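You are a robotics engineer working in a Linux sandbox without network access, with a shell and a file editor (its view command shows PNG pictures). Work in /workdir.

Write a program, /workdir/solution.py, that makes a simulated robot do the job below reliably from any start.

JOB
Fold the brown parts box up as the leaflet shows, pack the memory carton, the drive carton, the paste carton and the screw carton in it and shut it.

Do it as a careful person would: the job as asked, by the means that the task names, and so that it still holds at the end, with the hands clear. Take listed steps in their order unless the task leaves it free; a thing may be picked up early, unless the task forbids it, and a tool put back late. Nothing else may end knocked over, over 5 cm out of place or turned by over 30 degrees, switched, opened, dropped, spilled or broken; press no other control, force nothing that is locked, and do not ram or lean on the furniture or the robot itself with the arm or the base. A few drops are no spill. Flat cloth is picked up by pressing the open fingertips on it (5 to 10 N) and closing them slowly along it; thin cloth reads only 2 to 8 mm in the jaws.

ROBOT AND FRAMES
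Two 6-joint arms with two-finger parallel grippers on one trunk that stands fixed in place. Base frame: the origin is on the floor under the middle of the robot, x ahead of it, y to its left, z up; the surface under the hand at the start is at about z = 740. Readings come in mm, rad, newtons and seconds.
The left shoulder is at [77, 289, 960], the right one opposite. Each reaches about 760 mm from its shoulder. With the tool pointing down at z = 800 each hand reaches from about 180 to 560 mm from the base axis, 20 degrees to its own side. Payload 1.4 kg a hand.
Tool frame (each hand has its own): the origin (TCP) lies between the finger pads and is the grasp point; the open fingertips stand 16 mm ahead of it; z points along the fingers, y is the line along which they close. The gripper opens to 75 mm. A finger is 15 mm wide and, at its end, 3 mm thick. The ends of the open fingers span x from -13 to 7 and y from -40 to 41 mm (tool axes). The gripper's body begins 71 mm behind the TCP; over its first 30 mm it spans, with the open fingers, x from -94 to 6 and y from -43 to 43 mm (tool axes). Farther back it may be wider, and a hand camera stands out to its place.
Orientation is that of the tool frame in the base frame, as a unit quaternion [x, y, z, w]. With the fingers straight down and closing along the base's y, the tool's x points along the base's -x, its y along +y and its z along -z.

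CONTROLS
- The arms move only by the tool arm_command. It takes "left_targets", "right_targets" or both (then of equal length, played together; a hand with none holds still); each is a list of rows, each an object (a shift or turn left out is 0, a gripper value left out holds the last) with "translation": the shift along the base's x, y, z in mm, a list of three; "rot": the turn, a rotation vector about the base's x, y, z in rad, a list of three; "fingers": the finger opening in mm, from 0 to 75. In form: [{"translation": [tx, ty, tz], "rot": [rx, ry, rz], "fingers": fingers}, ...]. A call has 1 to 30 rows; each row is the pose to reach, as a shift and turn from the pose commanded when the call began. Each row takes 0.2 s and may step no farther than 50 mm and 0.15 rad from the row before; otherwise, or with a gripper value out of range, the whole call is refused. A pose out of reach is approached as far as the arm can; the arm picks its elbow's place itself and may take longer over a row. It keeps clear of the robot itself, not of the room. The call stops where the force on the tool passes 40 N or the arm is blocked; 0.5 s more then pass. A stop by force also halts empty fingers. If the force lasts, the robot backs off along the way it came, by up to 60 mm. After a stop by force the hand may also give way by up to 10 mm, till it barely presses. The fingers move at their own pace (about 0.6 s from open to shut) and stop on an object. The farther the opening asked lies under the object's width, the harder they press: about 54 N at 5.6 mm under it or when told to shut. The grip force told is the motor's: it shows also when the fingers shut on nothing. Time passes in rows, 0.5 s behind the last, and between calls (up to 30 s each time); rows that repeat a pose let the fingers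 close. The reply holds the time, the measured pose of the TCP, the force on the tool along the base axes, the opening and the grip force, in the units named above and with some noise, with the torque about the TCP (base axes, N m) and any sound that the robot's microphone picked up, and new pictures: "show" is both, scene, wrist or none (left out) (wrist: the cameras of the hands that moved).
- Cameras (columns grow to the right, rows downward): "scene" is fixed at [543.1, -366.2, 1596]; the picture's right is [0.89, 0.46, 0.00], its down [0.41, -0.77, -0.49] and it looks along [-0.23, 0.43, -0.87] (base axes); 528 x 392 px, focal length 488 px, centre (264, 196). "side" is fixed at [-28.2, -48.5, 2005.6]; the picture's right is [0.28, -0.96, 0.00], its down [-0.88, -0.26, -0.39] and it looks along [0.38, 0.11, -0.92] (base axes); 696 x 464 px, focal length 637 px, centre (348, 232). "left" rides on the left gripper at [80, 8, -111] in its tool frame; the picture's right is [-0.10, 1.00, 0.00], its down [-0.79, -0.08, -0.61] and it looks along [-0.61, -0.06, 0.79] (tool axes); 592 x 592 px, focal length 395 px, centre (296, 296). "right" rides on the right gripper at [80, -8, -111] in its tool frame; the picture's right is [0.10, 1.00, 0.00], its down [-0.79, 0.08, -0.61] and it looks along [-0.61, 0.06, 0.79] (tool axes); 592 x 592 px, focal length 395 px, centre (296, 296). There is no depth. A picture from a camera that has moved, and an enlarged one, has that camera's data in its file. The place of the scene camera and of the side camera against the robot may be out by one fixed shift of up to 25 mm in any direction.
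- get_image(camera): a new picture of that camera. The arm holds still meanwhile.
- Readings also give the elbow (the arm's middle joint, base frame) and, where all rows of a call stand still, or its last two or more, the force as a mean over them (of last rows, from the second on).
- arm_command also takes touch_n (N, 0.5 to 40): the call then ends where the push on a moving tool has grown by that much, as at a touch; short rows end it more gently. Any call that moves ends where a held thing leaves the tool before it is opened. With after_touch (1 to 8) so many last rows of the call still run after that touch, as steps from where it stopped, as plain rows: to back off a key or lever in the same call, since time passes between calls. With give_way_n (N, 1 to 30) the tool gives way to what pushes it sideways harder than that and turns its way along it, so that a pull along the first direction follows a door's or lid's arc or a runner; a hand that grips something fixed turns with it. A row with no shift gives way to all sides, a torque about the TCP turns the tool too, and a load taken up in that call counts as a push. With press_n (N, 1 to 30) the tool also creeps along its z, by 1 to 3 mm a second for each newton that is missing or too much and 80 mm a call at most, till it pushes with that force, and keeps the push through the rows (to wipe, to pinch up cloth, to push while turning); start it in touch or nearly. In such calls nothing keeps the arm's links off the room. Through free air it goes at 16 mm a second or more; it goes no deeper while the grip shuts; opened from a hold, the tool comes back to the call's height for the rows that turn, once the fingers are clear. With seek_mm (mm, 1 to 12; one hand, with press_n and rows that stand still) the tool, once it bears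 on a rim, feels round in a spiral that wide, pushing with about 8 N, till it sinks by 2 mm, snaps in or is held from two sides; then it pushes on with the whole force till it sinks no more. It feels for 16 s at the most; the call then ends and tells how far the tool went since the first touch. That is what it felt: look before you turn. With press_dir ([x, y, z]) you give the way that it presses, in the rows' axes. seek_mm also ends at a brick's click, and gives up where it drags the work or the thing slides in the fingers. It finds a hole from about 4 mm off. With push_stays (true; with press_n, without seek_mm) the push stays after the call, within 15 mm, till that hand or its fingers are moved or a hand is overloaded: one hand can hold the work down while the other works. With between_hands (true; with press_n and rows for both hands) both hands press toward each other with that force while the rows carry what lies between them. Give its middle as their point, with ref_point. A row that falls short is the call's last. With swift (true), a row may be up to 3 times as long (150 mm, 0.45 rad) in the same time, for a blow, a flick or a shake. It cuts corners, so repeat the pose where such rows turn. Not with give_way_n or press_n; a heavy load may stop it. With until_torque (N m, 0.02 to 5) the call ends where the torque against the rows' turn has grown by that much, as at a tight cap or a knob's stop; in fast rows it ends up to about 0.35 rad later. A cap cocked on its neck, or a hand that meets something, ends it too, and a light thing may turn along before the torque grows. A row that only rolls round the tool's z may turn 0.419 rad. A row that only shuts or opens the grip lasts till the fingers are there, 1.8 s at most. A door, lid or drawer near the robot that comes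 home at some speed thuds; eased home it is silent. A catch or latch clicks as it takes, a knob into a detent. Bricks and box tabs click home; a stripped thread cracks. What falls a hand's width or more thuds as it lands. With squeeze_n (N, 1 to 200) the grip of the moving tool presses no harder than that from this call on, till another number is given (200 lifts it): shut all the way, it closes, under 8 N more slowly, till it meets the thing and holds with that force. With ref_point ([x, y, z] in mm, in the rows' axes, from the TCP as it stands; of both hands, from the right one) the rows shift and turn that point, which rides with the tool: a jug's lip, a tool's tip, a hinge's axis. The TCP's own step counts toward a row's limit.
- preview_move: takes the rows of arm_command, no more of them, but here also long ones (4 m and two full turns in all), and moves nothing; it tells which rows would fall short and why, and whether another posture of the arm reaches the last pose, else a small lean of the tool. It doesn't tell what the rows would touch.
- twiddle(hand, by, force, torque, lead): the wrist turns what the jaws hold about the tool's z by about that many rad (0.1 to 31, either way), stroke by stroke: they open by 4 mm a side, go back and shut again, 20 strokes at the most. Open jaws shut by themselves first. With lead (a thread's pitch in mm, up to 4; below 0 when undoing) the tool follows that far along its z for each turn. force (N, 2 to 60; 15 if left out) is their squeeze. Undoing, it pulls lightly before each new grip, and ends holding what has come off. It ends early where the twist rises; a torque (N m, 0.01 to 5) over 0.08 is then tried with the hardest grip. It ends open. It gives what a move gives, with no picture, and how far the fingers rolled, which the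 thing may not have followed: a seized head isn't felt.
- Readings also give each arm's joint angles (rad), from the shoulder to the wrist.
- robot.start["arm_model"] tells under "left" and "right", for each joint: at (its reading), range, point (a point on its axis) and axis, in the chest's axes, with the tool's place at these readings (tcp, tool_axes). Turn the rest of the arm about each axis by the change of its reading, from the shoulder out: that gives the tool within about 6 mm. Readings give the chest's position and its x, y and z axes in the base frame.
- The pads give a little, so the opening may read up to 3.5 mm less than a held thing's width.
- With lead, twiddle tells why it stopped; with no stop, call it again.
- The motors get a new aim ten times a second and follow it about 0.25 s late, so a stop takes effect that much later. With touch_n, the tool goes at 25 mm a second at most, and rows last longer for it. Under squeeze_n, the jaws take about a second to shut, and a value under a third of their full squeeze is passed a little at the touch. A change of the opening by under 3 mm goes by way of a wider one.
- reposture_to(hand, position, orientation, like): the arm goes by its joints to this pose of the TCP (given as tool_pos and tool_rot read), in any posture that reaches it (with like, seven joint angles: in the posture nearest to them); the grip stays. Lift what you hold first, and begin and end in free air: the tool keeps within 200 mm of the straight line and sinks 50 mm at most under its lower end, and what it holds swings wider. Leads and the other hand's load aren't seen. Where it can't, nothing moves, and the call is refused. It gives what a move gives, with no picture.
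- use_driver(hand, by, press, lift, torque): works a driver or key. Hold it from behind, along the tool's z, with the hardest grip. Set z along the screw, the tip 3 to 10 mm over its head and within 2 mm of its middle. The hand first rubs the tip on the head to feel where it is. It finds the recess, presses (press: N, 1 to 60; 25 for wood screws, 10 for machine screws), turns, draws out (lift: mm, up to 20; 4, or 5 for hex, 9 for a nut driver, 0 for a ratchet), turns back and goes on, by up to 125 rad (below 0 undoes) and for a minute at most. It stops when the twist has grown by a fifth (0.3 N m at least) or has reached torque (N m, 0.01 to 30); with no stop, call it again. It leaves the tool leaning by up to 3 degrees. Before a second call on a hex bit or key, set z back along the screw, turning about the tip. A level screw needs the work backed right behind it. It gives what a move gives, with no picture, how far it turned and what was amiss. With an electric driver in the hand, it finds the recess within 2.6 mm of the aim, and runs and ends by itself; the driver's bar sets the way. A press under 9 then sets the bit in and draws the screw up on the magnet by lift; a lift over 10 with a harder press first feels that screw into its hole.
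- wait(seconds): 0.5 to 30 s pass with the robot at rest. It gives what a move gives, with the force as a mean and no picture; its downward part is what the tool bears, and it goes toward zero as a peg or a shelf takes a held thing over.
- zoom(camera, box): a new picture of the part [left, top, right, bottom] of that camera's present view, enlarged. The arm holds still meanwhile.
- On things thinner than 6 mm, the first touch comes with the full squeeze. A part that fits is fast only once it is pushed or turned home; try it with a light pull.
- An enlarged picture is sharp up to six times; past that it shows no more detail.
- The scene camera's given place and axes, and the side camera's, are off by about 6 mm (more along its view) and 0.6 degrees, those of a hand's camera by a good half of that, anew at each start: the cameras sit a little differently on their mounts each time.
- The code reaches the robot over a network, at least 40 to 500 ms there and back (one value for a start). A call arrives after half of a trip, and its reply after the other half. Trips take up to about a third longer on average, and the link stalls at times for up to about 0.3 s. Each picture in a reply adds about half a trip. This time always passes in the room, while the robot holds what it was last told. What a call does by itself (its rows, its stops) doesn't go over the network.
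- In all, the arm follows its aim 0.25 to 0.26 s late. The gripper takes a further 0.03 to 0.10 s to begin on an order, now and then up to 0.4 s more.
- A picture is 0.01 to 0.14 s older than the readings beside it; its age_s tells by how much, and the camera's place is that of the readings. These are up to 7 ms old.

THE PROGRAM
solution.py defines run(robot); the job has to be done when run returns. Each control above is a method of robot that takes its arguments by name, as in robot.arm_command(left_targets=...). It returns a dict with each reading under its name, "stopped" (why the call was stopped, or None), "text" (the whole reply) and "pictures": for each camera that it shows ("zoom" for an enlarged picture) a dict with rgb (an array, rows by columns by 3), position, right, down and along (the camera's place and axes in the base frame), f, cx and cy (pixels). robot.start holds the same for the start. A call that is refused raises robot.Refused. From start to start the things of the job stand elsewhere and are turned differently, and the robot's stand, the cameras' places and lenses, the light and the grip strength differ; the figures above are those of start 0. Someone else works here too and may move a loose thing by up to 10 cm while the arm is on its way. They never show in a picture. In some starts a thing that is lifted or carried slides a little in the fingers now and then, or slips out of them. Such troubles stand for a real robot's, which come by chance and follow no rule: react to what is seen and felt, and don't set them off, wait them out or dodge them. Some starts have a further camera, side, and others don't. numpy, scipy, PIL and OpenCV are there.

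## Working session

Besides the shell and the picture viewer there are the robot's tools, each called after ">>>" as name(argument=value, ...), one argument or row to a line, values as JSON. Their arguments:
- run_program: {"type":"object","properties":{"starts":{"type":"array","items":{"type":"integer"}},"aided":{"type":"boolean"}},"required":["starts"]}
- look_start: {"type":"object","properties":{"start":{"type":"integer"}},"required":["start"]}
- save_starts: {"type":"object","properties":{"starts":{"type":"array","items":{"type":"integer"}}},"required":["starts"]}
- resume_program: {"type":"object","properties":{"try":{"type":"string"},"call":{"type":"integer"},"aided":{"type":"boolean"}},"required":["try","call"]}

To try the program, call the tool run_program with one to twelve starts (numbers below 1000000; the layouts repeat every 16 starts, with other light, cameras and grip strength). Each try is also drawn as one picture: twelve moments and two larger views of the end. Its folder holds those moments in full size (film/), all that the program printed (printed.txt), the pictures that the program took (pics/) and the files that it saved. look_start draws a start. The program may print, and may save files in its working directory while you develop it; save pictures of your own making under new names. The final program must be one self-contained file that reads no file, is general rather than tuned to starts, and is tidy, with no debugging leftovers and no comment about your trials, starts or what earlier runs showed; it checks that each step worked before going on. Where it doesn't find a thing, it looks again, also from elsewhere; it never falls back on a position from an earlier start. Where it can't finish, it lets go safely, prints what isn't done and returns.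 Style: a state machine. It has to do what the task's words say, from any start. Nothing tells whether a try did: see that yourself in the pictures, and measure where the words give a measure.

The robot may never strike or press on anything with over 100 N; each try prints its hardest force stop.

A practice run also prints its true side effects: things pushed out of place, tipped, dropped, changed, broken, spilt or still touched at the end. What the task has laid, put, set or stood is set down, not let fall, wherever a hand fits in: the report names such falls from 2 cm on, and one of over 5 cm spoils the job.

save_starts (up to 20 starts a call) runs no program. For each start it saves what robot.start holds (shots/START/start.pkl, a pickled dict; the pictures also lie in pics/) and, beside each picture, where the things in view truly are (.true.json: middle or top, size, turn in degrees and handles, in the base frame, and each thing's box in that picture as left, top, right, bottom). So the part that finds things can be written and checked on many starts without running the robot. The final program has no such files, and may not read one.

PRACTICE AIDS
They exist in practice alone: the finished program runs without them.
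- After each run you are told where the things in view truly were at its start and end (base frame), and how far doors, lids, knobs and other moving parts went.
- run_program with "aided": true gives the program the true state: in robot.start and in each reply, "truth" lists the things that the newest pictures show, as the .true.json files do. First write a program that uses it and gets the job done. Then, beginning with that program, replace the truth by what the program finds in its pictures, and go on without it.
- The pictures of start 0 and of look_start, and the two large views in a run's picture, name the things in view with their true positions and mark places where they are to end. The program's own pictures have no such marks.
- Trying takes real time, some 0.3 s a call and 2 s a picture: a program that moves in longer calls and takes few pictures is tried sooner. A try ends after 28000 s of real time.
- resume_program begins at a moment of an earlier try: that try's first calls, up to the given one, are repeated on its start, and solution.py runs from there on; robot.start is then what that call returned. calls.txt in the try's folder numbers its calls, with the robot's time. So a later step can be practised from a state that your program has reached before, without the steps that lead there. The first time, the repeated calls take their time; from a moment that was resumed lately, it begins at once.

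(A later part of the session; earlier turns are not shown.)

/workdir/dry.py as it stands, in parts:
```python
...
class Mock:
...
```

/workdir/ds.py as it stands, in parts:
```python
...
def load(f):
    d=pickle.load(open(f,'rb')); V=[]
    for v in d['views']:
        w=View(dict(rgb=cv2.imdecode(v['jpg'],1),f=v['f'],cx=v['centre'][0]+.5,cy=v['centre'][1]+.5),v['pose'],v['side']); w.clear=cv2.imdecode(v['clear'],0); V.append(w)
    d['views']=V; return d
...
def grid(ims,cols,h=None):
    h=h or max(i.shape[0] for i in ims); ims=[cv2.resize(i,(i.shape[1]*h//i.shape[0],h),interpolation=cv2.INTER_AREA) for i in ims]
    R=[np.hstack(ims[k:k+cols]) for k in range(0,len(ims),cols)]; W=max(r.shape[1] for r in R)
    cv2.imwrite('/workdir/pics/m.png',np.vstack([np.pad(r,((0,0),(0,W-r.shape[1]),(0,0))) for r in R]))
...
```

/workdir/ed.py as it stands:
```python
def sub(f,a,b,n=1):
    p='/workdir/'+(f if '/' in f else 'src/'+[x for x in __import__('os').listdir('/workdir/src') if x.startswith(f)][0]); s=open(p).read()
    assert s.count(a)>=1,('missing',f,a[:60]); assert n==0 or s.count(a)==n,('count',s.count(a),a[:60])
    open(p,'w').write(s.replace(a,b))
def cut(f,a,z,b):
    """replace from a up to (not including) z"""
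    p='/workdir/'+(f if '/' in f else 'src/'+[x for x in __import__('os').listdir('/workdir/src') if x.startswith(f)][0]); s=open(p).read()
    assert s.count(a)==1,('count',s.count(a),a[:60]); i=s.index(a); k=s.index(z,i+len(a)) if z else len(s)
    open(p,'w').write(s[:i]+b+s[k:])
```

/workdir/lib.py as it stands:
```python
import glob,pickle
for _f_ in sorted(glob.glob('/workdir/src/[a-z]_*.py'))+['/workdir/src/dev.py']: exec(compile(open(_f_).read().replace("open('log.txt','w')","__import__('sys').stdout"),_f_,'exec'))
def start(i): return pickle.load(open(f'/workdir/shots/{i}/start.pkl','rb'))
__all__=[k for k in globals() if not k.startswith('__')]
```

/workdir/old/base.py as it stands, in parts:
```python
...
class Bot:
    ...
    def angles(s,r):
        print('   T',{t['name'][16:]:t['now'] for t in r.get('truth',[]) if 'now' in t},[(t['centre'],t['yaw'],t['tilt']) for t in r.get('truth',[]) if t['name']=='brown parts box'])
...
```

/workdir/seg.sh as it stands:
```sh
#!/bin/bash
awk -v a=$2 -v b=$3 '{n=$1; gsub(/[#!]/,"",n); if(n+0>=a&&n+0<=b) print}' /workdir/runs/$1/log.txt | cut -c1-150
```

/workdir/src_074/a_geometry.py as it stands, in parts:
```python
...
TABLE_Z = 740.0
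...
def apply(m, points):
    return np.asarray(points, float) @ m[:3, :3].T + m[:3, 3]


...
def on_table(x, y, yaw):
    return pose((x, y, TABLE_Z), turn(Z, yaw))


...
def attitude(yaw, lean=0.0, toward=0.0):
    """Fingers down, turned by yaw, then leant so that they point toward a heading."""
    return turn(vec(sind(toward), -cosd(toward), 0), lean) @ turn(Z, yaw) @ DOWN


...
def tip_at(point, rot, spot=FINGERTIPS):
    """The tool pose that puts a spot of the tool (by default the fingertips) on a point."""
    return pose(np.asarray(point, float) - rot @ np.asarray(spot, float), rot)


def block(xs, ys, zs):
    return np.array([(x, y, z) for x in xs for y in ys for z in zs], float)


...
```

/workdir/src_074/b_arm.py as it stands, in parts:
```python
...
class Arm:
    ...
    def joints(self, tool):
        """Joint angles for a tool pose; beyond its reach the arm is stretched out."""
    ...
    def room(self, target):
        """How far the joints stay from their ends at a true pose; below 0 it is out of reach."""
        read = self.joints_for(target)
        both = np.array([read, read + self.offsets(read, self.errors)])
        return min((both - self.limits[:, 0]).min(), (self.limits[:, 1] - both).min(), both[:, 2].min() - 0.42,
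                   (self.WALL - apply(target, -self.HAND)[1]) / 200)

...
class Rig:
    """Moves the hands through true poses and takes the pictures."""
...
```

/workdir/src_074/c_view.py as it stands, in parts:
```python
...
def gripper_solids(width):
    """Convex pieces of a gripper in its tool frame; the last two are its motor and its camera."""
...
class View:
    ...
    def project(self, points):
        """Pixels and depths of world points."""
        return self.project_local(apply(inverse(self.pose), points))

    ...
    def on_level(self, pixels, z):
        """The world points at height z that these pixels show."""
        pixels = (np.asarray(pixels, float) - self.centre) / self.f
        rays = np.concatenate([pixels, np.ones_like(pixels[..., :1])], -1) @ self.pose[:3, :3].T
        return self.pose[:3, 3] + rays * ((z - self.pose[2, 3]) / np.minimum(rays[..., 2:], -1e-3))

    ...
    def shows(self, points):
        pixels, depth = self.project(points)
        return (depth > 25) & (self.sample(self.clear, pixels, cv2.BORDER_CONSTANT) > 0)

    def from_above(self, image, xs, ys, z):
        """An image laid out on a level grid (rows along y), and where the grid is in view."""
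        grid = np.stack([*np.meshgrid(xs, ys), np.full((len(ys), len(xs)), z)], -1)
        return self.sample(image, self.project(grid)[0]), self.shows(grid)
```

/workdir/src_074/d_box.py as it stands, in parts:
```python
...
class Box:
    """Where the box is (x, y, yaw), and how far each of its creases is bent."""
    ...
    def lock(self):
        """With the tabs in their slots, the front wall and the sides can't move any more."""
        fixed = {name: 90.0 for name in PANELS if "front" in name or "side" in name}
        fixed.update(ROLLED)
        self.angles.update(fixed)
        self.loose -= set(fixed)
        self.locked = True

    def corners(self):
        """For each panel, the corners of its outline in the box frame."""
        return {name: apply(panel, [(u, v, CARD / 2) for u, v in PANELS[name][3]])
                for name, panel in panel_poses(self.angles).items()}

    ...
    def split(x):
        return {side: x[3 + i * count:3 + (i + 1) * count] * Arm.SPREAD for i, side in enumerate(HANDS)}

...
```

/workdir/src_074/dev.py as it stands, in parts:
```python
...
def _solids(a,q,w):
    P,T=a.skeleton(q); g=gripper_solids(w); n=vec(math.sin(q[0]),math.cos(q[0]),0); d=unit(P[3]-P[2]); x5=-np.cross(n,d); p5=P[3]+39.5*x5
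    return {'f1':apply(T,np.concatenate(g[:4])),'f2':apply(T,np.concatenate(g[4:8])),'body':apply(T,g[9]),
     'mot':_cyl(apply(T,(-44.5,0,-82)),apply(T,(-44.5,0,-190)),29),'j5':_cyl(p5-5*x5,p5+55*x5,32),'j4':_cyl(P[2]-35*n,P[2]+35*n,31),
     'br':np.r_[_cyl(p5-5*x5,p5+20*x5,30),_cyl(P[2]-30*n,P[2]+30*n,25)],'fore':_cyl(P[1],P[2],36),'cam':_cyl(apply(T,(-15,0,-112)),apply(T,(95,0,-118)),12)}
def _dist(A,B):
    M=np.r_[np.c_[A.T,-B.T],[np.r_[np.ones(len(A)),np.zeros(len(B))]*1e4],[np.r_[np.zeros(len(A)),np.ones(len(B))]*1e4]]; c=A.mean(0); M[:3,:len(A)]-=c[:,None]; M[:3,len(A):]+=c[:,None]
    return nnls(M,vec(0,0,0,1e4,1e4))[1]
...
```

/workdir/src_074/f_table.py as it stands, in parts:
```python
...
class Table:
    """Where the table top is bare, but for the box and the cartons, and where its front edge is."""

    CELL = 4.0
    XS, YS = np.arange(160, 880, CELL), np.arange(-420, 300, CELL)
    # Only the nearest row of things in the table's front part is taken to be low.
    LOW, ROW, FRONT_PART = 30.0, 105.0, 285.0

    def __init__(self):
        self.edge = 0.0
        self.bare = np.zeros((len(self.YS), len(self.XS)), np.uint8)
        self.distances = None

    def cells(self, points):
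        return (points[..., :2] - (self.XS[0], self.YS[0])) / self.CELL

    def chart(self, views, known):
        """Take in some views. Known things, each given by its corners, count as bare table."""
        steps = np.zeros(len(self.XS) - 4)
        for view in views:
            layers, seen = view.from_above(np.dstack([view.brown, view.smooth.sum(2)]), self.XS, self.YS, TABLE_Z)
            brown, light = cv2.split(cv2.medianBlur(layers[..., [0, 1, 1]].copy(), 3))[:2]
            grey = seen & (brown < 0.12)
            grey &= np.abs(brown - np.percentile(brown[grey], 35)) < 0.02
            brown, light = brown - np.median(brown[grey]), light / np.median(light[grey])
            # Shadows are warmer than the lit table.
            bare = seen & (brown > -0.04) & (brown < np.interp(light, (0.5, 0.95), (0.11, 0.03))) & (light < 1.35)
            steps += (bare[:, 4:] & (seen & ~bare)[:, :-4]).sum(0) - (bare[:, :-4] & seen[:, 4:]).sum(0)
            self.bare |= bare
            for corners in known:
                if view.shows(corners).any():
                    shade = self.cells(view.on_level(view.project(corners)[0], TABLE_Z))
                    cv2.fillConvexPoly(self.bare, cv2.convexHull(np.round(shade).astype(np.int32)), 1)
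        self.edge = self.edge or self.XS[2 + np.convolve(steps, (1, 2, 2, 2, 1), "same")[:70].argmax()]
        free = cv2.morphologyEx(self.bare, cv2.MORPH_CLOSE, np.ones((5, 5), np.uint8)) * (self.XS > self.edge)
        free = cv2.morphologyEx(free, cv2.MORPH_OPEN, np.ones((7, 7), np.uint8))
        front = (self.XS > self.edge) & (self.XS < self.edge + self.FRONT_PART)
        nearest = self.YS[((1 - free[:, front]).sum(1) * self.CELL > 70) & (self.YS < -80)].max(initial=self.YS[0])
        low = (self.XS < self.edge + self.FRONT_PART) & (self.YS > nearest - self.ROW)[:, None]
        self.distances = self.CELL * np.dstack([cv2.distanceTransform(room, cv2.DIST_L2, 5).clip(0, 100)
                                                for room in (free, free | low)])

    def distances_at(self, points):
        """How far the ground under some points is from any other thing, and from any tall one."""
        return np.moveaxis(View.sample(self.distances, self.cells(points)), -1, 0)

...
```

View /workdir/start0/pics/000_side.png

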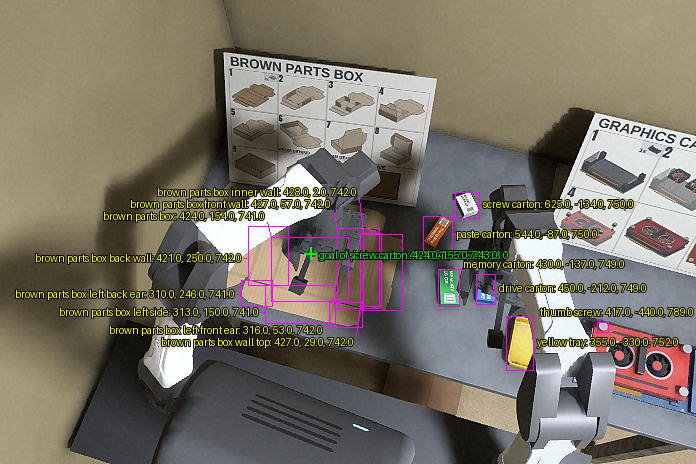

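```bash
cd /workdir && cat > /tmp/g.py <<'E'
import sys; sys.path.insert(0,'/workdir')
from dry import *
from lib import _solids,_dist
m=Mock(); m.start=start(4); rig=m.rig=Rig(m); a=rig.arms['right']
for x in (395,436):
  for hold in (((-22,-12),(0,29,100)),((-22,-20),(0,25,100)),((-22,-12),(0,33,80)),((-22,-12),(0,35,60)),((0,-15),(0,38,50)),((-22,-12),(0,33,120)),((20,-15),(0,35,60)),((0,-5),(0,33,90))):
    B=on_table(x,52,-1); T=B@tip_at((*hold[0],3),attitude(*hold[1])); S=_solids(a,a.joints(T),0); o=[]
    for st in ((80,35),(84,36),(88,38),(92,40)):
        b=Box(); b.angles.update({'back wall':st[0],'lid':st[1],'lid flap':57,'left lid wing':96,'right lid wing':100}); b.lock(); C=b.corners()
        o.append(min((round(_dist(apply(B,C[n]),S[k])),k) for n in C if 'lid' in n for k in S))
    w=min((round(_dist(apply(B,C[n]),apply(T,s))),n) for n in C if 'lid' not in n and n!='floor' and 'back' not in n for s in gripper_solids(0))
    print(x,hold,round(a.room(T),2),o,w)
E
OMP_NUM_THREADS=1 python3 /tmp/g.py; ./seg.sh 074_start64 425 439; ./seg.sh 074_start73 483 497
```

```text
395 ((-22, -12), (0, 29, 100)) 1.08 [(20, 'j5'), (9, 'j5'), (0, 'j5'), (0, 'body')] (0, 'front wall')
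395 ((-22, -20), (0, 25, 100)) 1.02 [(16, 'j5'), (5, 'j5'), (0, 'j5'), (0, 'body')] (0, 'inner wall')
395 ((-22, -12), (0, 33, 80)) 1.15 [(21, 'j5'), (14, 'j5'), (12, 'j5'), (5, 'mot')] (0, 'front wall')
395 ((-22, -12), (0, 35, 60)) 1.05 [(25, 'j5'), (21, 'j5'), (18, 'j5'), (0, 'mot')] (0, 'front wall')
395 ((0, -15), (0, 38, 50)) 1.03 [(30, 'j5'), (25, 'j5'), (19, 'body'), (0, 'mot')] (0, 'front wall')
395 ((-22, -12), (0, 33, 120)) 0.75 [(30, 'body'), (22, 'body'), (10, 'body'), (0, 'body')] (0, 'front wall')
395 ((20, -15), (0, 35, 60)) 1.22 [(27, 'body'), (15, 'body'), (1, 'body'), (0, 'body')] (0, 'front wall')
395 ((0, -5), (0, 33, 90)) 1.07 [(25, 'body'), (15, 'body'), (3, 'body'), (0, 'body')] (0, 'front wall')
436 ((-22, -12), (0, 29, 100)) 0.86 [(23, 'j5'), (12, 'j5'), (1, 'j5'), (0, 'body')] (0, 'front wall')
436 ((-22, -20), (0, 25, 100)) 0.84 [(19, 'j5'), (8, 'j5'), (1, 'j5'), (0, 'body')] (0, 'inner wall')
436 ((-22, -12), (0, 33, 80)) 1.13 [(22, 'j5'), (16, 'j5'), (13, 'body'), (5, 'mot')] (0, 'front wall')
436 ((-22, -12), (0, 35, 60)) 1.22 [(27, 'j5'), (23, 'j5'), (18, 'mot'), (0, 'mot')] (0, 'front wall')
436 ((0, -15), (0, 38, 50)) 1.2 [(32, 'j5'), (26, 'j5'), (19, 'body'), (0, 'mot')] (0, 'front wall')
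436 ((-22, -12), (0, 33, 120)) 0.44 [(30, 'body'), (22, 'body'), (10, 'body'), (0, 'body')] (0, 'front wall')
436 ((20, -15), (0, 35, 60)) 1.19 [(27, 'body'), (15, 'body'), (1, 'body'), (0, 'body')] (0, 'front wall')
436 ((0, -5), (0, 33, 90)) 0.91 [(25, 'body'), (15, 'body'), (3, 'body'), (0, 'body')] (0, 'front wall')
 #425 795s r tip(-23.1,-14.9,75.1) lag(-1,-3,-0) F(-6,-4,1) g0.0/42 dz0.0
 #426 T LS=89 RS=89 LF=90 RF=90 LB=91 RB=91 FW=90 WT=81 IW=98 BW=29 (398,59,741,-1,0)
 #427 797s r tip(-22.4,-11.7,10.1) lag(-0,0,1) F(-1,-1,3) g0.0/41 dz0.0
 #428 798s r tip(-20.9,-16.6,-1.7) lag(-1,23,23) F(2,1,18) g0.0/42 dz0.0
 #429 801s l tip(0.9,258.3,62.7) lag(1,2,1) F(-0,-0,2) g0.0/41 dz-0.0
 #430 807s l tip(-2.2,-1.4,142.7) lag(-2,7,1) F(-2,10,7) g0.0/41 dz-0.0
   !#430 the right forearm leant on something, up to 11 N
 #432 817s l tip(-0.3,224.8,120.1) lag(-0,-0,0) F(3,0,-2) g0.0/42 dz-0.0
   !#432 the right forearm leant on something, up to 7 N
 #433 819s l tip(-90.1,197.4,237.1) lag(-1,-1,-0) F(2,-1,3) g0.0/42 dz-0.0
 #434 821s r tip(-22.0,-12.0,15.6) lag(0,0,-2) F(1,0,-2) g0.0/42 dz0.0
 #435 824s r tip(-75.3,-162.0,241.7) lag(0,2,-1) F(1,1,0) g0.0/42 dz0.0
#439 824s raise the back wall -> [397.2  48.9  -1.8] LS=90 RS=90 LF=90 RF=90 LB=91 RB=90 FW=90 WT=81 IW=98 BW=39 LID=22 FL=52 LW=96 RW=99 q0.49 t3 
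 #483 837s r tip(-20.9,-12.6,77.0) lag(1,-0,2) F(-4,-3,0) g0.0/42 dz0.0
 #484 T LS=89 RS=89 LF=90 RF=90 LB=89 RB=90 FW=90 WT=80 IW=99 BW=28 (400,59,741,-2,0)
 #485 838s r tip(-20.0,-10.2,10.2) lag(2,2,1) F(-1,-1,3) g0.0/43 dz0.0
 #486 840s r tip(-20.2,-14.8,-2.6) lag(-0,25,23) F(-2,-1,18) g0.0/42 dz0.0
 #487 843s l tip(-1.7,256.6,63.8) lag(-2,1,2) F(-2,-0,3) g0.0/42 dz-0.0
 #488 848s l tip(-2.5,-1.0,141.3) lag(-2,8,-1) F(0,10,9) g0.0/42 dz-0.0
   !#488 the right forearm leant on something, up to 10 N
 #490 858s l tip(0.6,225.6,120.1) lag(1,1,0) F(2,0,1) g0.0/43 dz-0.0
   !#490 the right forearm leant on something, up to 8 N
 #491 860s l tip(-96.1,194.7,236.0) lag(-2,-1,-1) F(3,-1,2) g0.0/42 dz-0.0
 #492 862s r tip(-22.9,-12.5,15.9) lag(-1,-0,-2) F(5,3,-3) g0.0/42 dz0.0
 #493 866s r tip(-78.4,-167.1,242.7) lag(-1,-0,0) F(2,2,1) g0.0/42 dz0.0
#497 866s raise the back wall -> [400.8  51.8  -1.9] LS=90 RS=90 LF=90 RF=90 LB=88 RB=89 FW=90 WT=81 IW=98 BW=41 LID=21 FL=48 LW=95 RW=100 q0.44 t3 @~
```

```bash
cd /workdir && python3 - <<'E'
import json,glob
f=sorted(glob.glob('shots/0/pics/*.true.json'))
print(f)
seen=set()
for g in f:
    d=json.load(open(g))
    for t in (d if isinstance(d,list) else d.get('things',d)):
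        if t['name'] not in seen and ('back wall' in t['name'] or 'goal' in t['name'] or t['name']=='brown parts box' or 'lid' in t['name']): seen.add(t['name']); print(t)
E
ls pics | head -30; ls start0/pics
```

```text
['shots/0/pics/000_left.true.json', 'shots/0/pics/000_right.true.json', 'shots/0/pics/000_scene.true.json', 'shots/0/pics/000_side.true.json']
{'name': 'brown parts box', 'centre': [424.0, 154.0, 741.0], 'size': [173.0, 143.0, 3.0], 'yaw': 2.0, 'tilt': 0, 'foot_top_z': [740.0, 743.0], 'box': [263, 159, 440, 342]}
{'name': 'brown parts box back wall', 'centre': [421.0, 250.0, 742.0], 'moves': 'turns', 'axis': [1.0, 0.03, 0.0], 'pivot': [421.0, 225.0, 741.0], 'now': 0.0, 'shut_open': [90.0, 0.0], 'box': [427, 155, 503, 321]}
m.png
m060.png
m062.png
o.png
scenes.png
000_left.json
000_left.png
000_right.json
000_right.png
000_scene.json
000_scene.png
000_side.json
000_side.png
```

```bash
cd /workdir && ls runs | head -8; ls runs/001*/pics | head -30; ls runs/001*; cat runs/074_start64/printed.txt | head
```

```text
002_start0
003_start0
004_start4
005_start4
006_start14
006_start2
007_start4
008_start4ls: cannot access 'runs/001*/pics': No such file or directory
ls: cannot access 'runs/001*': No such file or directory
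```

```bash
cd /workdir && ls runs/002*/ runs/002*/pics | head -40; ls runs/003*/ runs/003*/pics | head -40
```

```text
runs/002_start0/:
calls.txt
film
film.png
pics
printed.txt
solution.py

runs/002_start0/pics:
000_left.json
000_left.png
000_right.json
000_right.png
000_scene.json
000_scene.png
000_side.json
000_side.png
001_left.json
001_left.png
001_right.json
001_right.png
001_scene.json
001_scene.png
runs/003_start0/:
calls.txt
film
film.png
pics
printed.txt
solution.py

runs/003_start0/pics:
000_left.json
000_left.png
000_right.json
000_right.png
000_scene.json
000_scene.png
000_side.json
000_side.png
001_left.json
001_left.png
001_right.json
001_right.png
001_scene.json
001_scene.png
002_side.json
002_side.png
003_zoom.json
003_zoom.png
004_zoom.json
004_zoom.png
005_zoom.json
005_zoom.png
006_zoom.json
006_zoom.png
007_zoom.json
007_zoom.png
008_zoom.json
008_zoom.png
```

```bash
cd /workdir && cat mont.py | head -20; python3 - <<'E'
import cv2,numpy as np
I=[cv2.imread(f'runs/003_start0/pics/00{i}_zoom.png') for i in range(3,9)]
print([i.shape for i in I])
I=[cv2.resize(i,(528,392)) for i in I]
cv2.imwrite('pics/m.png',np.vstack([np.hstack(I[:3]),np.hstack(I[3:])]))
E
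```

```text
import sys
from PIL import Image, ImageDraw
def mont(files,out,cols=2,w=None):
    ims=[Image.open(f).convert('RGB') for f in files]
    if w: ims=[i.resize((w,int(i.height*w/i.width))) for i in ims]
    W=max(i.width for i in ims);H=max(i.height for i in ims)
    rows=(len(ims)+cols-1)//cols
    M=Image.new('RGB',(W*cols,H*rows))
    for k,i in enumerate(ims):
        ImageDraw.Draw(i).text((3,3),files[k].split('/')[-1],fill=(255,255,0))
        M.paste(i,(k%cols*W,k//cols*H))
    M.save(out)
if __name__=='__main__':
    mont(sys.argv[3:],'pics/m.png',int(sys.argv[1]),int(sys.argv[2]) or None)
[(464, 696, 3), (464, 696, 3), (464, 696, 3), (464, 696, 3), (464, 696, 3), (464, 696, 3)]
```

View /workdir/pics/m.png

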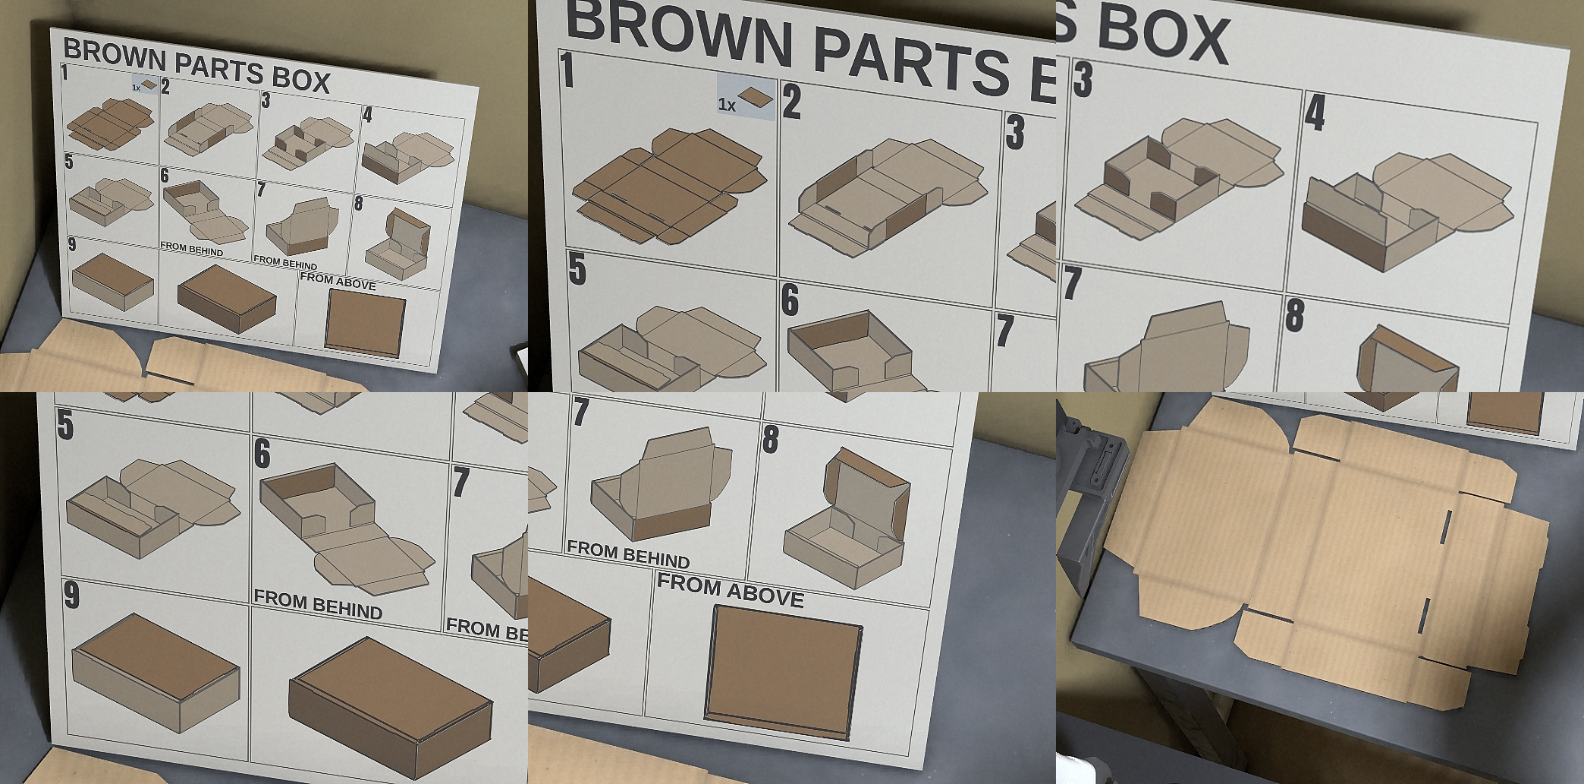

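```bash
cd /workdir && cat ttab.py ds.py; python3 - <<'E'
import pickle
L=pickle.load(open('layouts.pkl','rb'))
for i in range(16):
    T=L[i]; print(i,*[f"{k[:9]}({v['centre'][0]:.0f},{v['centre'][1]:.0f},{v.get('yaw',0):.0f})" for k,v in T.items() if 'size' in v and 'goal' not in k and v['centre'][1]>-400 and 'centre' in v])
print({k:v.get('size') for T in L.values() for k,v in T.items() if 'size' in v} if isinstance(L,dict) else {k:v.get('size') for T in L for k,v in T.items() if 'size' in v})
E
```

```text
from ds import *
import sys
ims=[]
for f in sorted(glob.glob(f'runs/{sys.argv[1]}*/d_00*_table.pkl')):
    d=load(f); V=d['views']; C=[Carton("memory carton","green",(76,38,18),0),Carton("drive carton","blue",(60,36,18),0),Carton("paste carton","orange",(72,26,20),0),Carton("screw carton","white",(46,34,20),0)]
    for c in C: c.find(V,vec(510,-80),310)
    b=Box(); b.place=d['place']; tb=Table()
    tb.chart(V,[c.corners(c.pose) for c in C if c.place is not None]+[apply(b.pose,c) for c in b.corners().values()])
    xs,ys=np.arange(160,880,4/3),np.arange(-420,300,4/3); im=np.zeros((len(ys),len(xs),3),np.uint8)
    for v in V[::-1]: a,s=v.from_above(v.rgb,xs,ys,740); im[s]=a[s][:,::-1]
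    for k,col in ((0,(0,255,0)),(1,(0,0,255))): cv2.drawContours(im,cv2.findContours(cv2.resize((tb.distances[...,k]>0).astype(np.uint8),im.shape[1::-1]),1,1)[0],-1,col,1)
    ims.append(np.ascontiguousarray(im.transpose(1,0,2)[::-1,::-1]))
grid(ims,int(sys.argv[2]),int(sys.argv[3]))
from lib import *
__all__=None
def load(f):
    d=pickle.load(open(f,'rb')); V=[]
    for v in d['views']:
        w=View(dict(rgb=cv2.imdecode(v['jpg'],1),f=v['f'],cx=v['centre'][0]+.5,cy=v['centre'][1]+.5),v['pose'],v['side']); w.clear=cv2.imdecode(v['clear'],0); V.append(w)
    d['views']=V; return d
def draw(v,place,ang,scale=1):
    im=cv2.resize(v.rgb[...,::-1],None,fx=scale,fy=scale,interpolation=cv2.INTER_CUBIC).copy(); b=Box(); b.place=place; b.angles.update(ang)
    for c in b.corners().values(): cv2.polylines(im,[np.round(((v.project(apply(b.pose,c))[0]+.5)*scale-.5)*16).astype(np.int32)],True,(0,255,0),1,cv2.LINE_AA,4)
    return im
def grid(ims,cols,h=None):
    h=h or max(i.shape[0] for i in ims); ims=[cv2.resize(i,(i.shape[1]*h//i.shape[0],h),interpolation=cv2.INTER_AREA) for i in ims]
    R=[np.hstack(ims[k:k+cols]) for k in range(0,len(ims),cols)]; W=max(r.shape[1] for r in R)
    cv2.imwrite('/workdir/pics/m.png',np.vstack([np.pad(r,((0,0),(0,W-r.shape[1]),(0,0))) for r in R]))
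__all__=[k for k in globals() if not k.startswith('__')]
0 brown par(424,154,2) memory ca(430,-137,-165) drive car(450,-212,9) paste car(544,-87,-18) screw car(625,-134,-144) yellow tr(355,-330,-90) cracked f(465,-335,-82)
1 brown par(425,198,-12) memory ca(630,-162,116) drive car(386,-157,-82) paste car(380,-68,5) screw car(463,-50,-73) yellow tr(355,-280,-90) cracked f(465,-285,-82) thumb scr(417,-390,-90)
2 brown par(378,143,19) memory ca(578,-169,20) drive car(388,-111,96) paste car(465,-85,-100) screw car(533,-63,158) yellow tr(355,-280,-90) cracked f(465,-285,-82) thumb scr(417,-390,-90)
3 brown par(459,149,-1) memory ca(562,-151,95) drive car(674,-203,27) paste car(597,-272,3) screw car(416,-141,48) yellow tr(455,-330,-90) cracked f(565,-335,-82)
4 brown par(432,163,3) memory ca(314,-54,180) drive car(576,-72,109) paste car(497,-112,-138) screw car(299,-158,-164) yellow tr(355,-280,-90) cracked f(465,-285,-82) thumb scr(417,-390,-90)
5 brown par(476,196,5) memory ca(658,-131,-38) drive car(455,-109,174) paste car(392,-31,144) screw car(551,-116,126) thumb scr(383,-340,-90) black fan(425,-384,-90)
6 brown par(504,215,-1) memory ca(578,-2,-85) drive car(429,-104,42) paste car(681,-44,170) screw car(702,-162,10) thumb scr(433,-340,-90) black fan(475,-384,-90) yellow tr(455,-230,-90)
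7 brown par(470,292,-2) memory ca(410,-62,116) drive car(405,80,30) paste car(587,46,2) screw car(567,-95,63) thumb scr(467,-290,-90) red shrou(425,-370,-90) black fan(425,-334,-90) graphics (421,-367,-90)
8 brown par(384,212,9) memory ca(315,-81,-108) drive car(380,-93,-90) paste car(539,-138,107) screw car(519,-1,-93) black fan(375,-384,-90)
9 brown par(435,215,8) memory ca(308,13,118) drive car(399,-25,-86) paste car(490,-35,-128) screw car(554,-127,116) thumb scr(417,-290,-90) red shrou(375,-370,-90) black fan(375,-334,-90) graphics (371,-367,-90)
10 brown par(424,255,21) memory ca(305,-34,63) drive car(414,-43,-150) paste car(578,6,-7) screw car(347,51,163) thumb scr(417,-290,-90) red shrou(375,-370,-90) black fan(375,-334,-90) graphics (371,-367,-90)
11 brown par(494,171,-18) memory ca(544,-105,-84) drive car(639,-176,64) paste car(438,-109,-60) screw car(626,-19,151)
12 brown par(416,199,6) memory ca(302,-5,-87) drive car(406,-99,-80) paste car(313,-112,71) screw car(461,-20,33) thumb scr(417,-340,-90) black fan(375,-384,-90) yellow tr(355,-230,-90) cracked f(465,-235,-82)
13 brown par(370,192,3) memory ca(314,-177,87) drive car(494,-40,-32) paste car(321,-100,180) screw car(556,-204,53) yellow tr(355,-280,-90) cracked f(465,-285,-82) thumb scr(333,-390,-90)
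14 brown par(393,107,16) memory ca(365,-139,-69) drive car(461,-161,-144) paste car(653,-88,-156) screw car(567,-104,167) yellow tr(355,-280,-90) cracked f(465,-285,-82) thumb scr(417,-390,-90)
15 brown par(495,183,3) memory ca(369,-131,78) drive car(493,-156,-139) paste car(485,-64,121) screw car(690,-90,40) yellow tr(405,-280,-90) thumb scr(467,-390,-90) cracked f(515,-285,-82)
{'brown parts box': [173.0, 143.0, 3.0], 'memory carton': [76.0, 38.0, 18.0], 'drive carton': [60.0, 36.0, 18.0], 'paste carton': [72.0, 26.0, 20.0], 'screw carton': [46.0, 34.0, 20.0], 'yellow tray': [100.0, 100.0, 25.0], 'cracked fan': [50.0, 50.0, 14.0], 'thumb screw': [17.0, 17.0, 26.0], 'red shroud': [184.0, 108.0, 27.0], 'black fan': [50.0, 50.0, 14.0], 'graphics card': [185.0, 112.0, 40.0]}
```

```bash
cd /workdir && cat > /tmp/f.py <<'E'
import sys; sys.path.insert(0,'/workdir')
from ds import *
ims=[]
for f in sorted(glob.glob(f'runs/07[34]*/d_00*_table.pkl')):
    d=load(f); V=d['views']; t=d['truth'].get('cracked fan')
    if not t: continue
    c=t['centre']; xs=c[0]+np.arange(-70,70,1.); ys=c[1]+np.arange(-70,70,1.); row=[]
    for v in (V[0],V[3]):
        a,s=v.from_above(v.rgb,xs,ys,740); row.append((a*s[...,None])[...,::-1])
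    ims.append(np.hstack(row))
grid(ims,4,180)
E
python3 /tmp/f.py
```

```text
(no output)
```

View /workdir/pics/m.png

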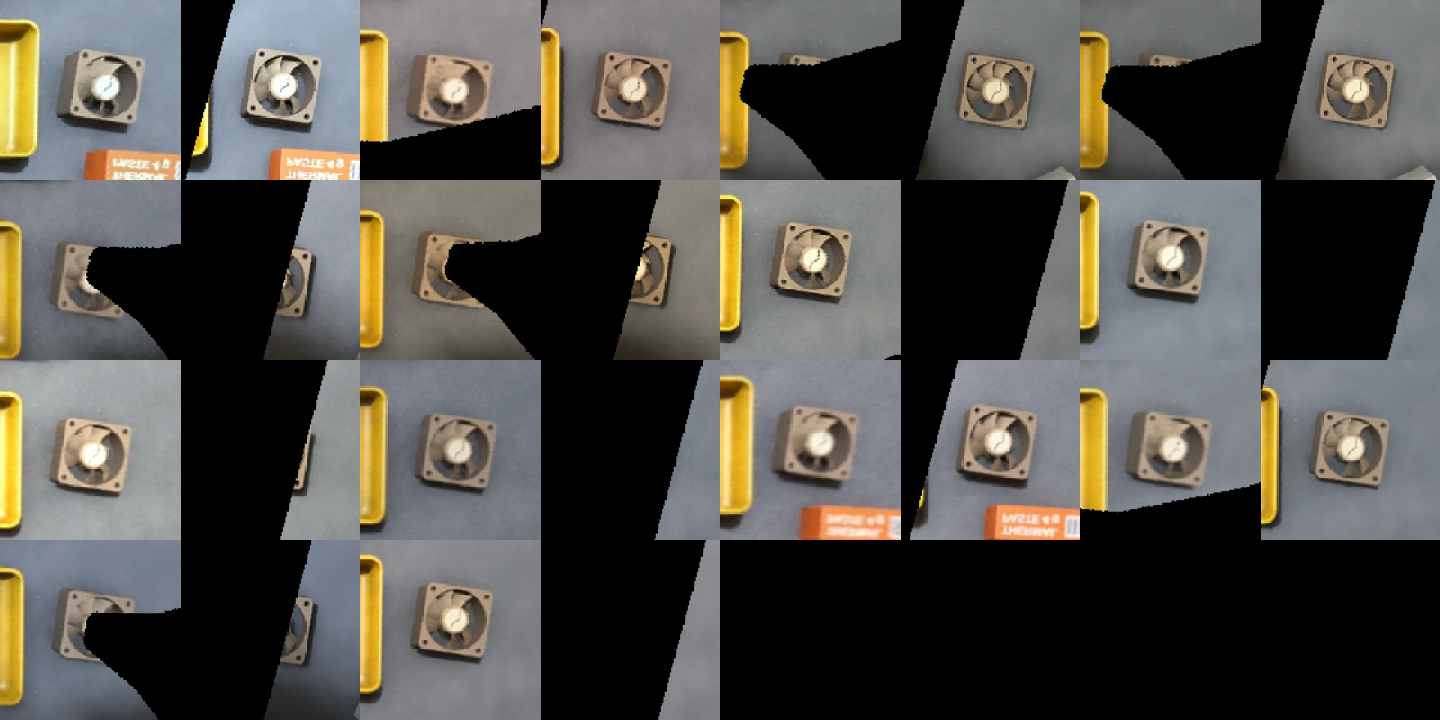

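```bash
cd /workdir && python3 - <<'E'
from ed import *
sub('f_',"""            self.bare |= bare
""","""            smooth = cv2.morphologyEx(layers[..., 1].copy(), cv2.MORPH_GRADIENT, np.ones((2, 2))) < 0.13 * layers[..., 1]
            inner = cv2.erode((bare & smooth).astype(np.uint8), np.ones((3, 3)))
            self.bare |= bare & cv2.dilate(inner, np.ones((5, 5)))
""")
E
cat >> ttab.py <<'E'
E
python3 - <<'E'
s=open('/workdir/ttab.py').read()
s=s.replace("    xs,ys=np.arange(160","""    o=[]
    for n,t in d['truth'].items():
        if n in('cracked fan','yellow tray'):
            P=apply(on_table(*t['centre'][:2],t['yaw']),block(np.linspace(-.5,.5,21),np.linspace(-.5,.5,21),(0,))*t['size']); D=tb.distances_at(P)[0]; o.append(f'{n} {D.max():.0f}')
    print(f[5:17],tb.edge,*o)
    xs,ys=np.arange(160""")
open('/workdir/ttab.py','w').write(s)
E
OMP_NUM_THREADS=1 python3 ttab.py '07[34]' 5 400
```

```text
073_start51/ 348.0 yellow tray 11 cracked fan 0
073_start54/ 344.0 yellow tray 5 cracked fan 3
073_start55/ 300.0 yellow tray 8 cracked fan 5
073_start55/ 300.0 yellow tray 8 cracked fan 8
073_start57/ 248.0 yellow tray 6 cracked fan 10
073_start58/ 248.0 yellow tray 3 cracked fan 7
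073_start62/ 248.0 yellow tray 10 cracked fan 9
074_start64/ 248.0 yellow tray 4 cracked fan 7
074_start65/ 248.0 yellow tray 2 cracked fan 5
074_start66/ 252.0 yellow tray 7 cracked fan 5
074_start67/ 344.0 yellow tray 11 cracked fan 7
074_start70/ 340.0 yellow tray 7 cracked fan 3
074_start73/ 252.0 yellow tray 4 cracked fan 8
074_start78/ 248.0 yellow tray 9 cracked fan 8
```

View /workdir/pics/m.png

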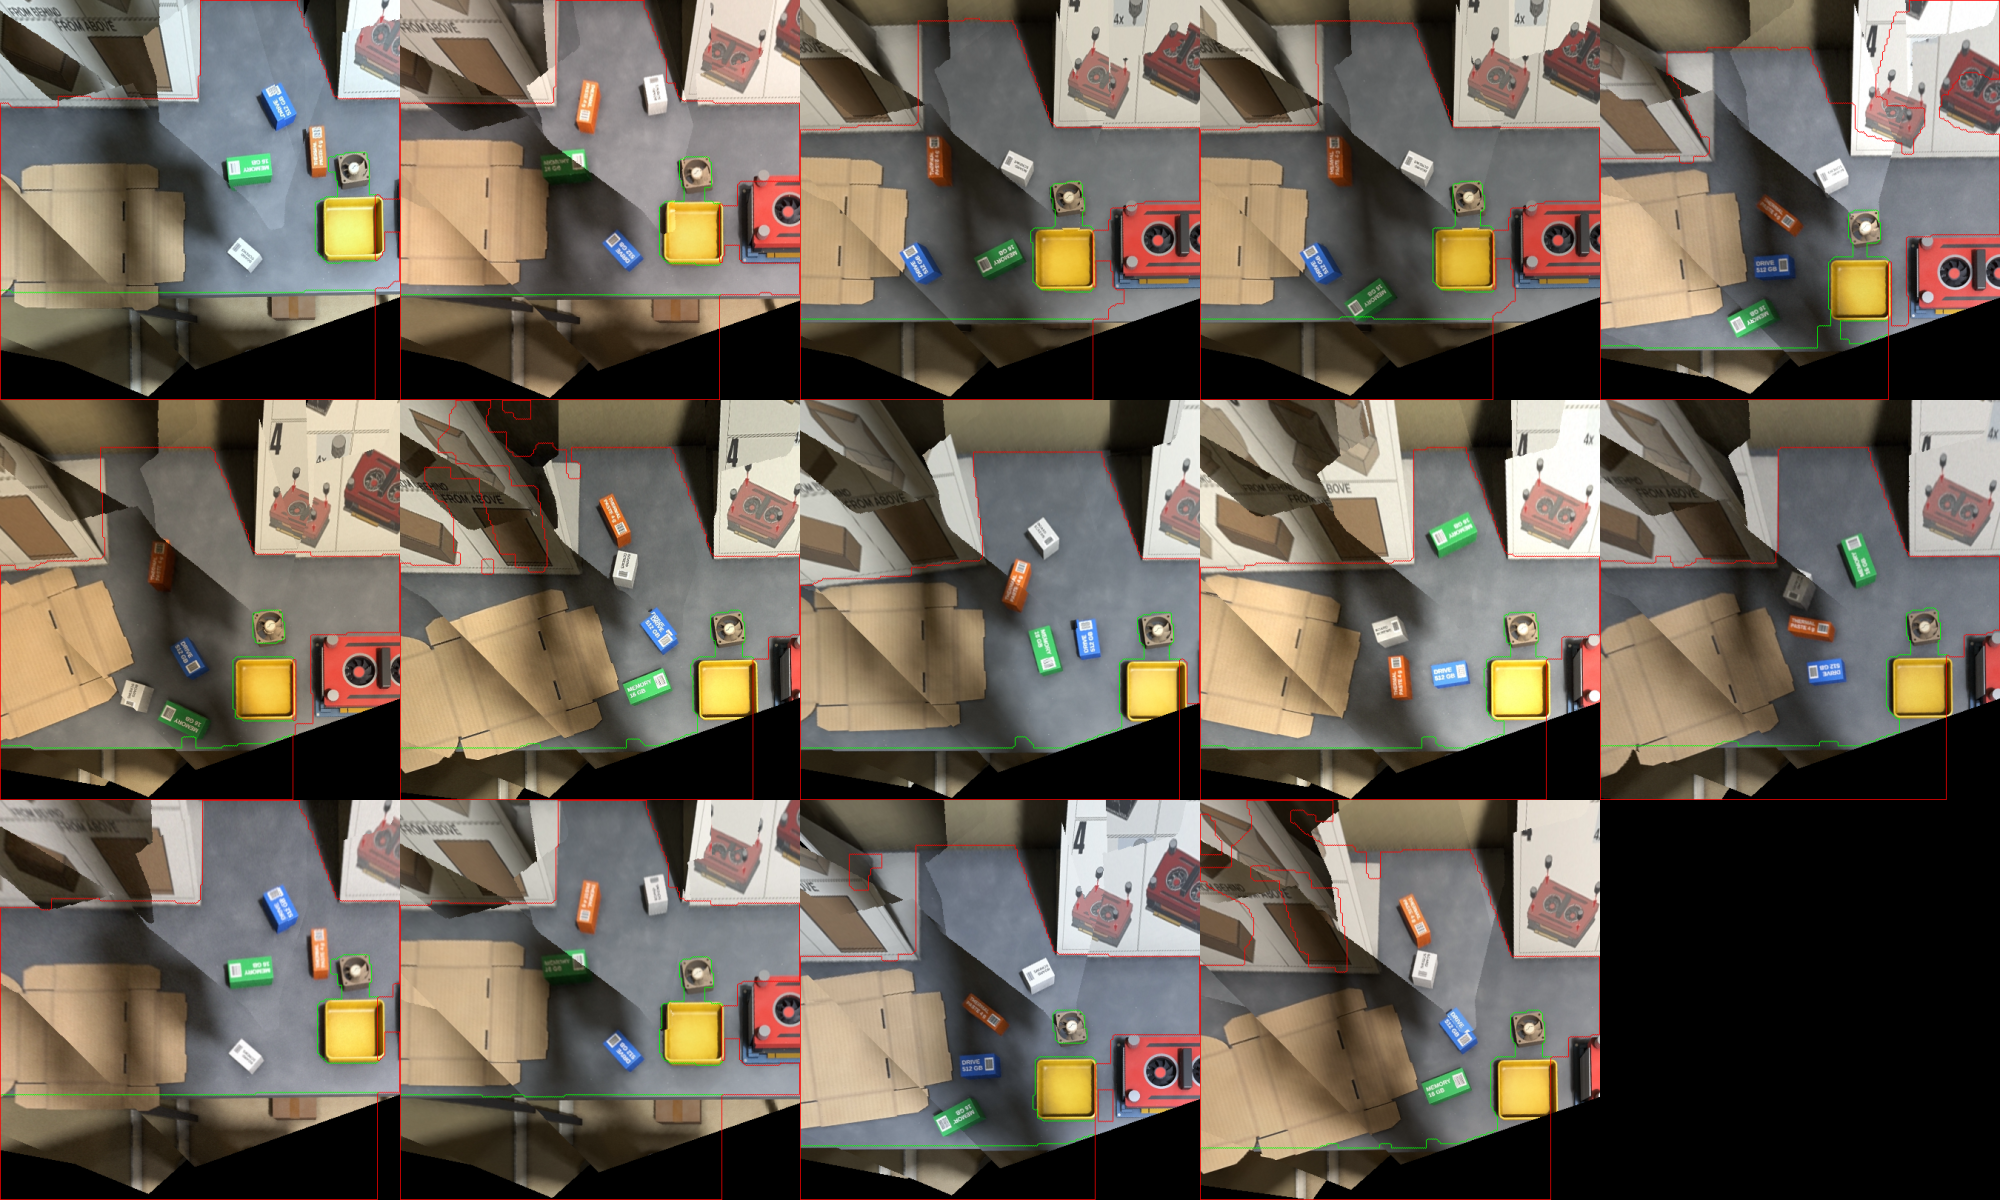

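```bash
cd /workdir && python3 - <<'E'
from ed import *
cut('f_',"    def chart(self, views, known):","        self.edge = self.edge or",'''    def patches(self, view):
        """The cells that a view shows, those that have the table's colour, and those that are surely table."""
        layers, seen = view.from_above(np.dstack([view.brown, view.smooth.sum(2)]), self.XS, self.YS, TABLE_Z)
        brown, light = cv2.split(cv2.medianBlur(layers[..., [0, 1, 1]].copy(), 3))[:2]
        smooth = cv2.morphologyEx(layers[..., 1].copy(), cv2.MORPH_GRADIENT, np.ones((2, 2))) < 0.13 * light
        near = seen & (self.XS < self.NEAR)
        grey = near & (brown < 0.12)
        if not grey.any():
            return seen, grey, grey
        grey &= np.abs(brown - np.percentile(brown[grey], 35, method="nearest")) < 0.02
        brown, light = brown - np.median(brown[grey]), light / np.median(light[grey])
        # Shadows are warmer than the lit table.
        grey = seen & (brown > -0.04) & (brown < np.interp(light, (0.5, 0.95), (0.11, 0.03))) & (light < 1.35)
        labels = cv2.connectedComponents(cv2.erode((grey & smooth).astype(np.uint8), np.ones((3, 3))))[1]
        inner = np.isin(labels, labels[near & (labels > 0)])
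        return seen, grey, grey & cv2.dilate(inner.astype(np.uint8), np.ones((5, 5)))

    def chart(self, views, known):
        """Take in some views. Known things, each given by its corners, count as bare table."""
        steps = np.zeros(len(self.XS) - 4)
        for view in views:
            seen, grey, bare = self.patches(view)
            steps += (grey[:, 4:] & (seen & ~grey)[:, :-4]).sum(0) - (grey[:, :-4] & seen[:, 4:]).sum(0)
            self.bare |= bare
            for corners in known:
                if view.shows(corners).any():
                    shade = self.cells(view.on_level(view.project(corners)[0], TABLE_Z))
                    cv2.fillConvexPoly(self.bare, cv2.convexHull(np.round(shade).astype(np.int32)), 1)
''')
sub('f_',"""    # Only the nearest row""","""    NEAR = 530.0  # the leaflets, which may look as grey as the table, stand farther off than this
    # Only the nearest row""")
E
OMP_NUM_THREADS=1 python3 ttab.py '07[234]' 7 280 | tr '\n' ';'
```

```text
072_start35/ 348.0 yellow tray 8 cracked fan 3;072_start37/ 300.0 yellow tray 9 cracked fan 4;072_start38/ 344.0 yellow tray 11 cracked fan 9;072_start46/ 244.0 yellow tray 10 cracked fan 8;073_start51/ 348.0 yellow tray 11 cracked fan 0;073_start54/ 344.0 yellow tray 5 cracked fan 3;073_start55/ 300.0 yellow tray 8 cracked fan 8;073_start55/ 300.0 yellow tray 8 cracked fan 8;073_start57/ 248.0 yellow tray 6 cracked fan 10;073_start58/ 248.0 yellow tray 3 cracked fan 7;073_start62/ 248.0 yellow tray 10 cracked fan 9;074_start64/ 248.0 yellow tray 4 cracked fan 7;074_start65/ 248.0 yellow tray 2 cracked fan 5;074_start66/ 252.0 yellow tray 7 cracked fan 5;074_start67/ 344.0 yellow tray 11 cracked fan 7;074_start70/ 340.0 yellow tray 7 cracked fan 3;074_start73/ 252.0 yellow tray 4 cracked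 fan 8;074_start78/ 248.0 yellow tray 9 cracked fan 8;
```

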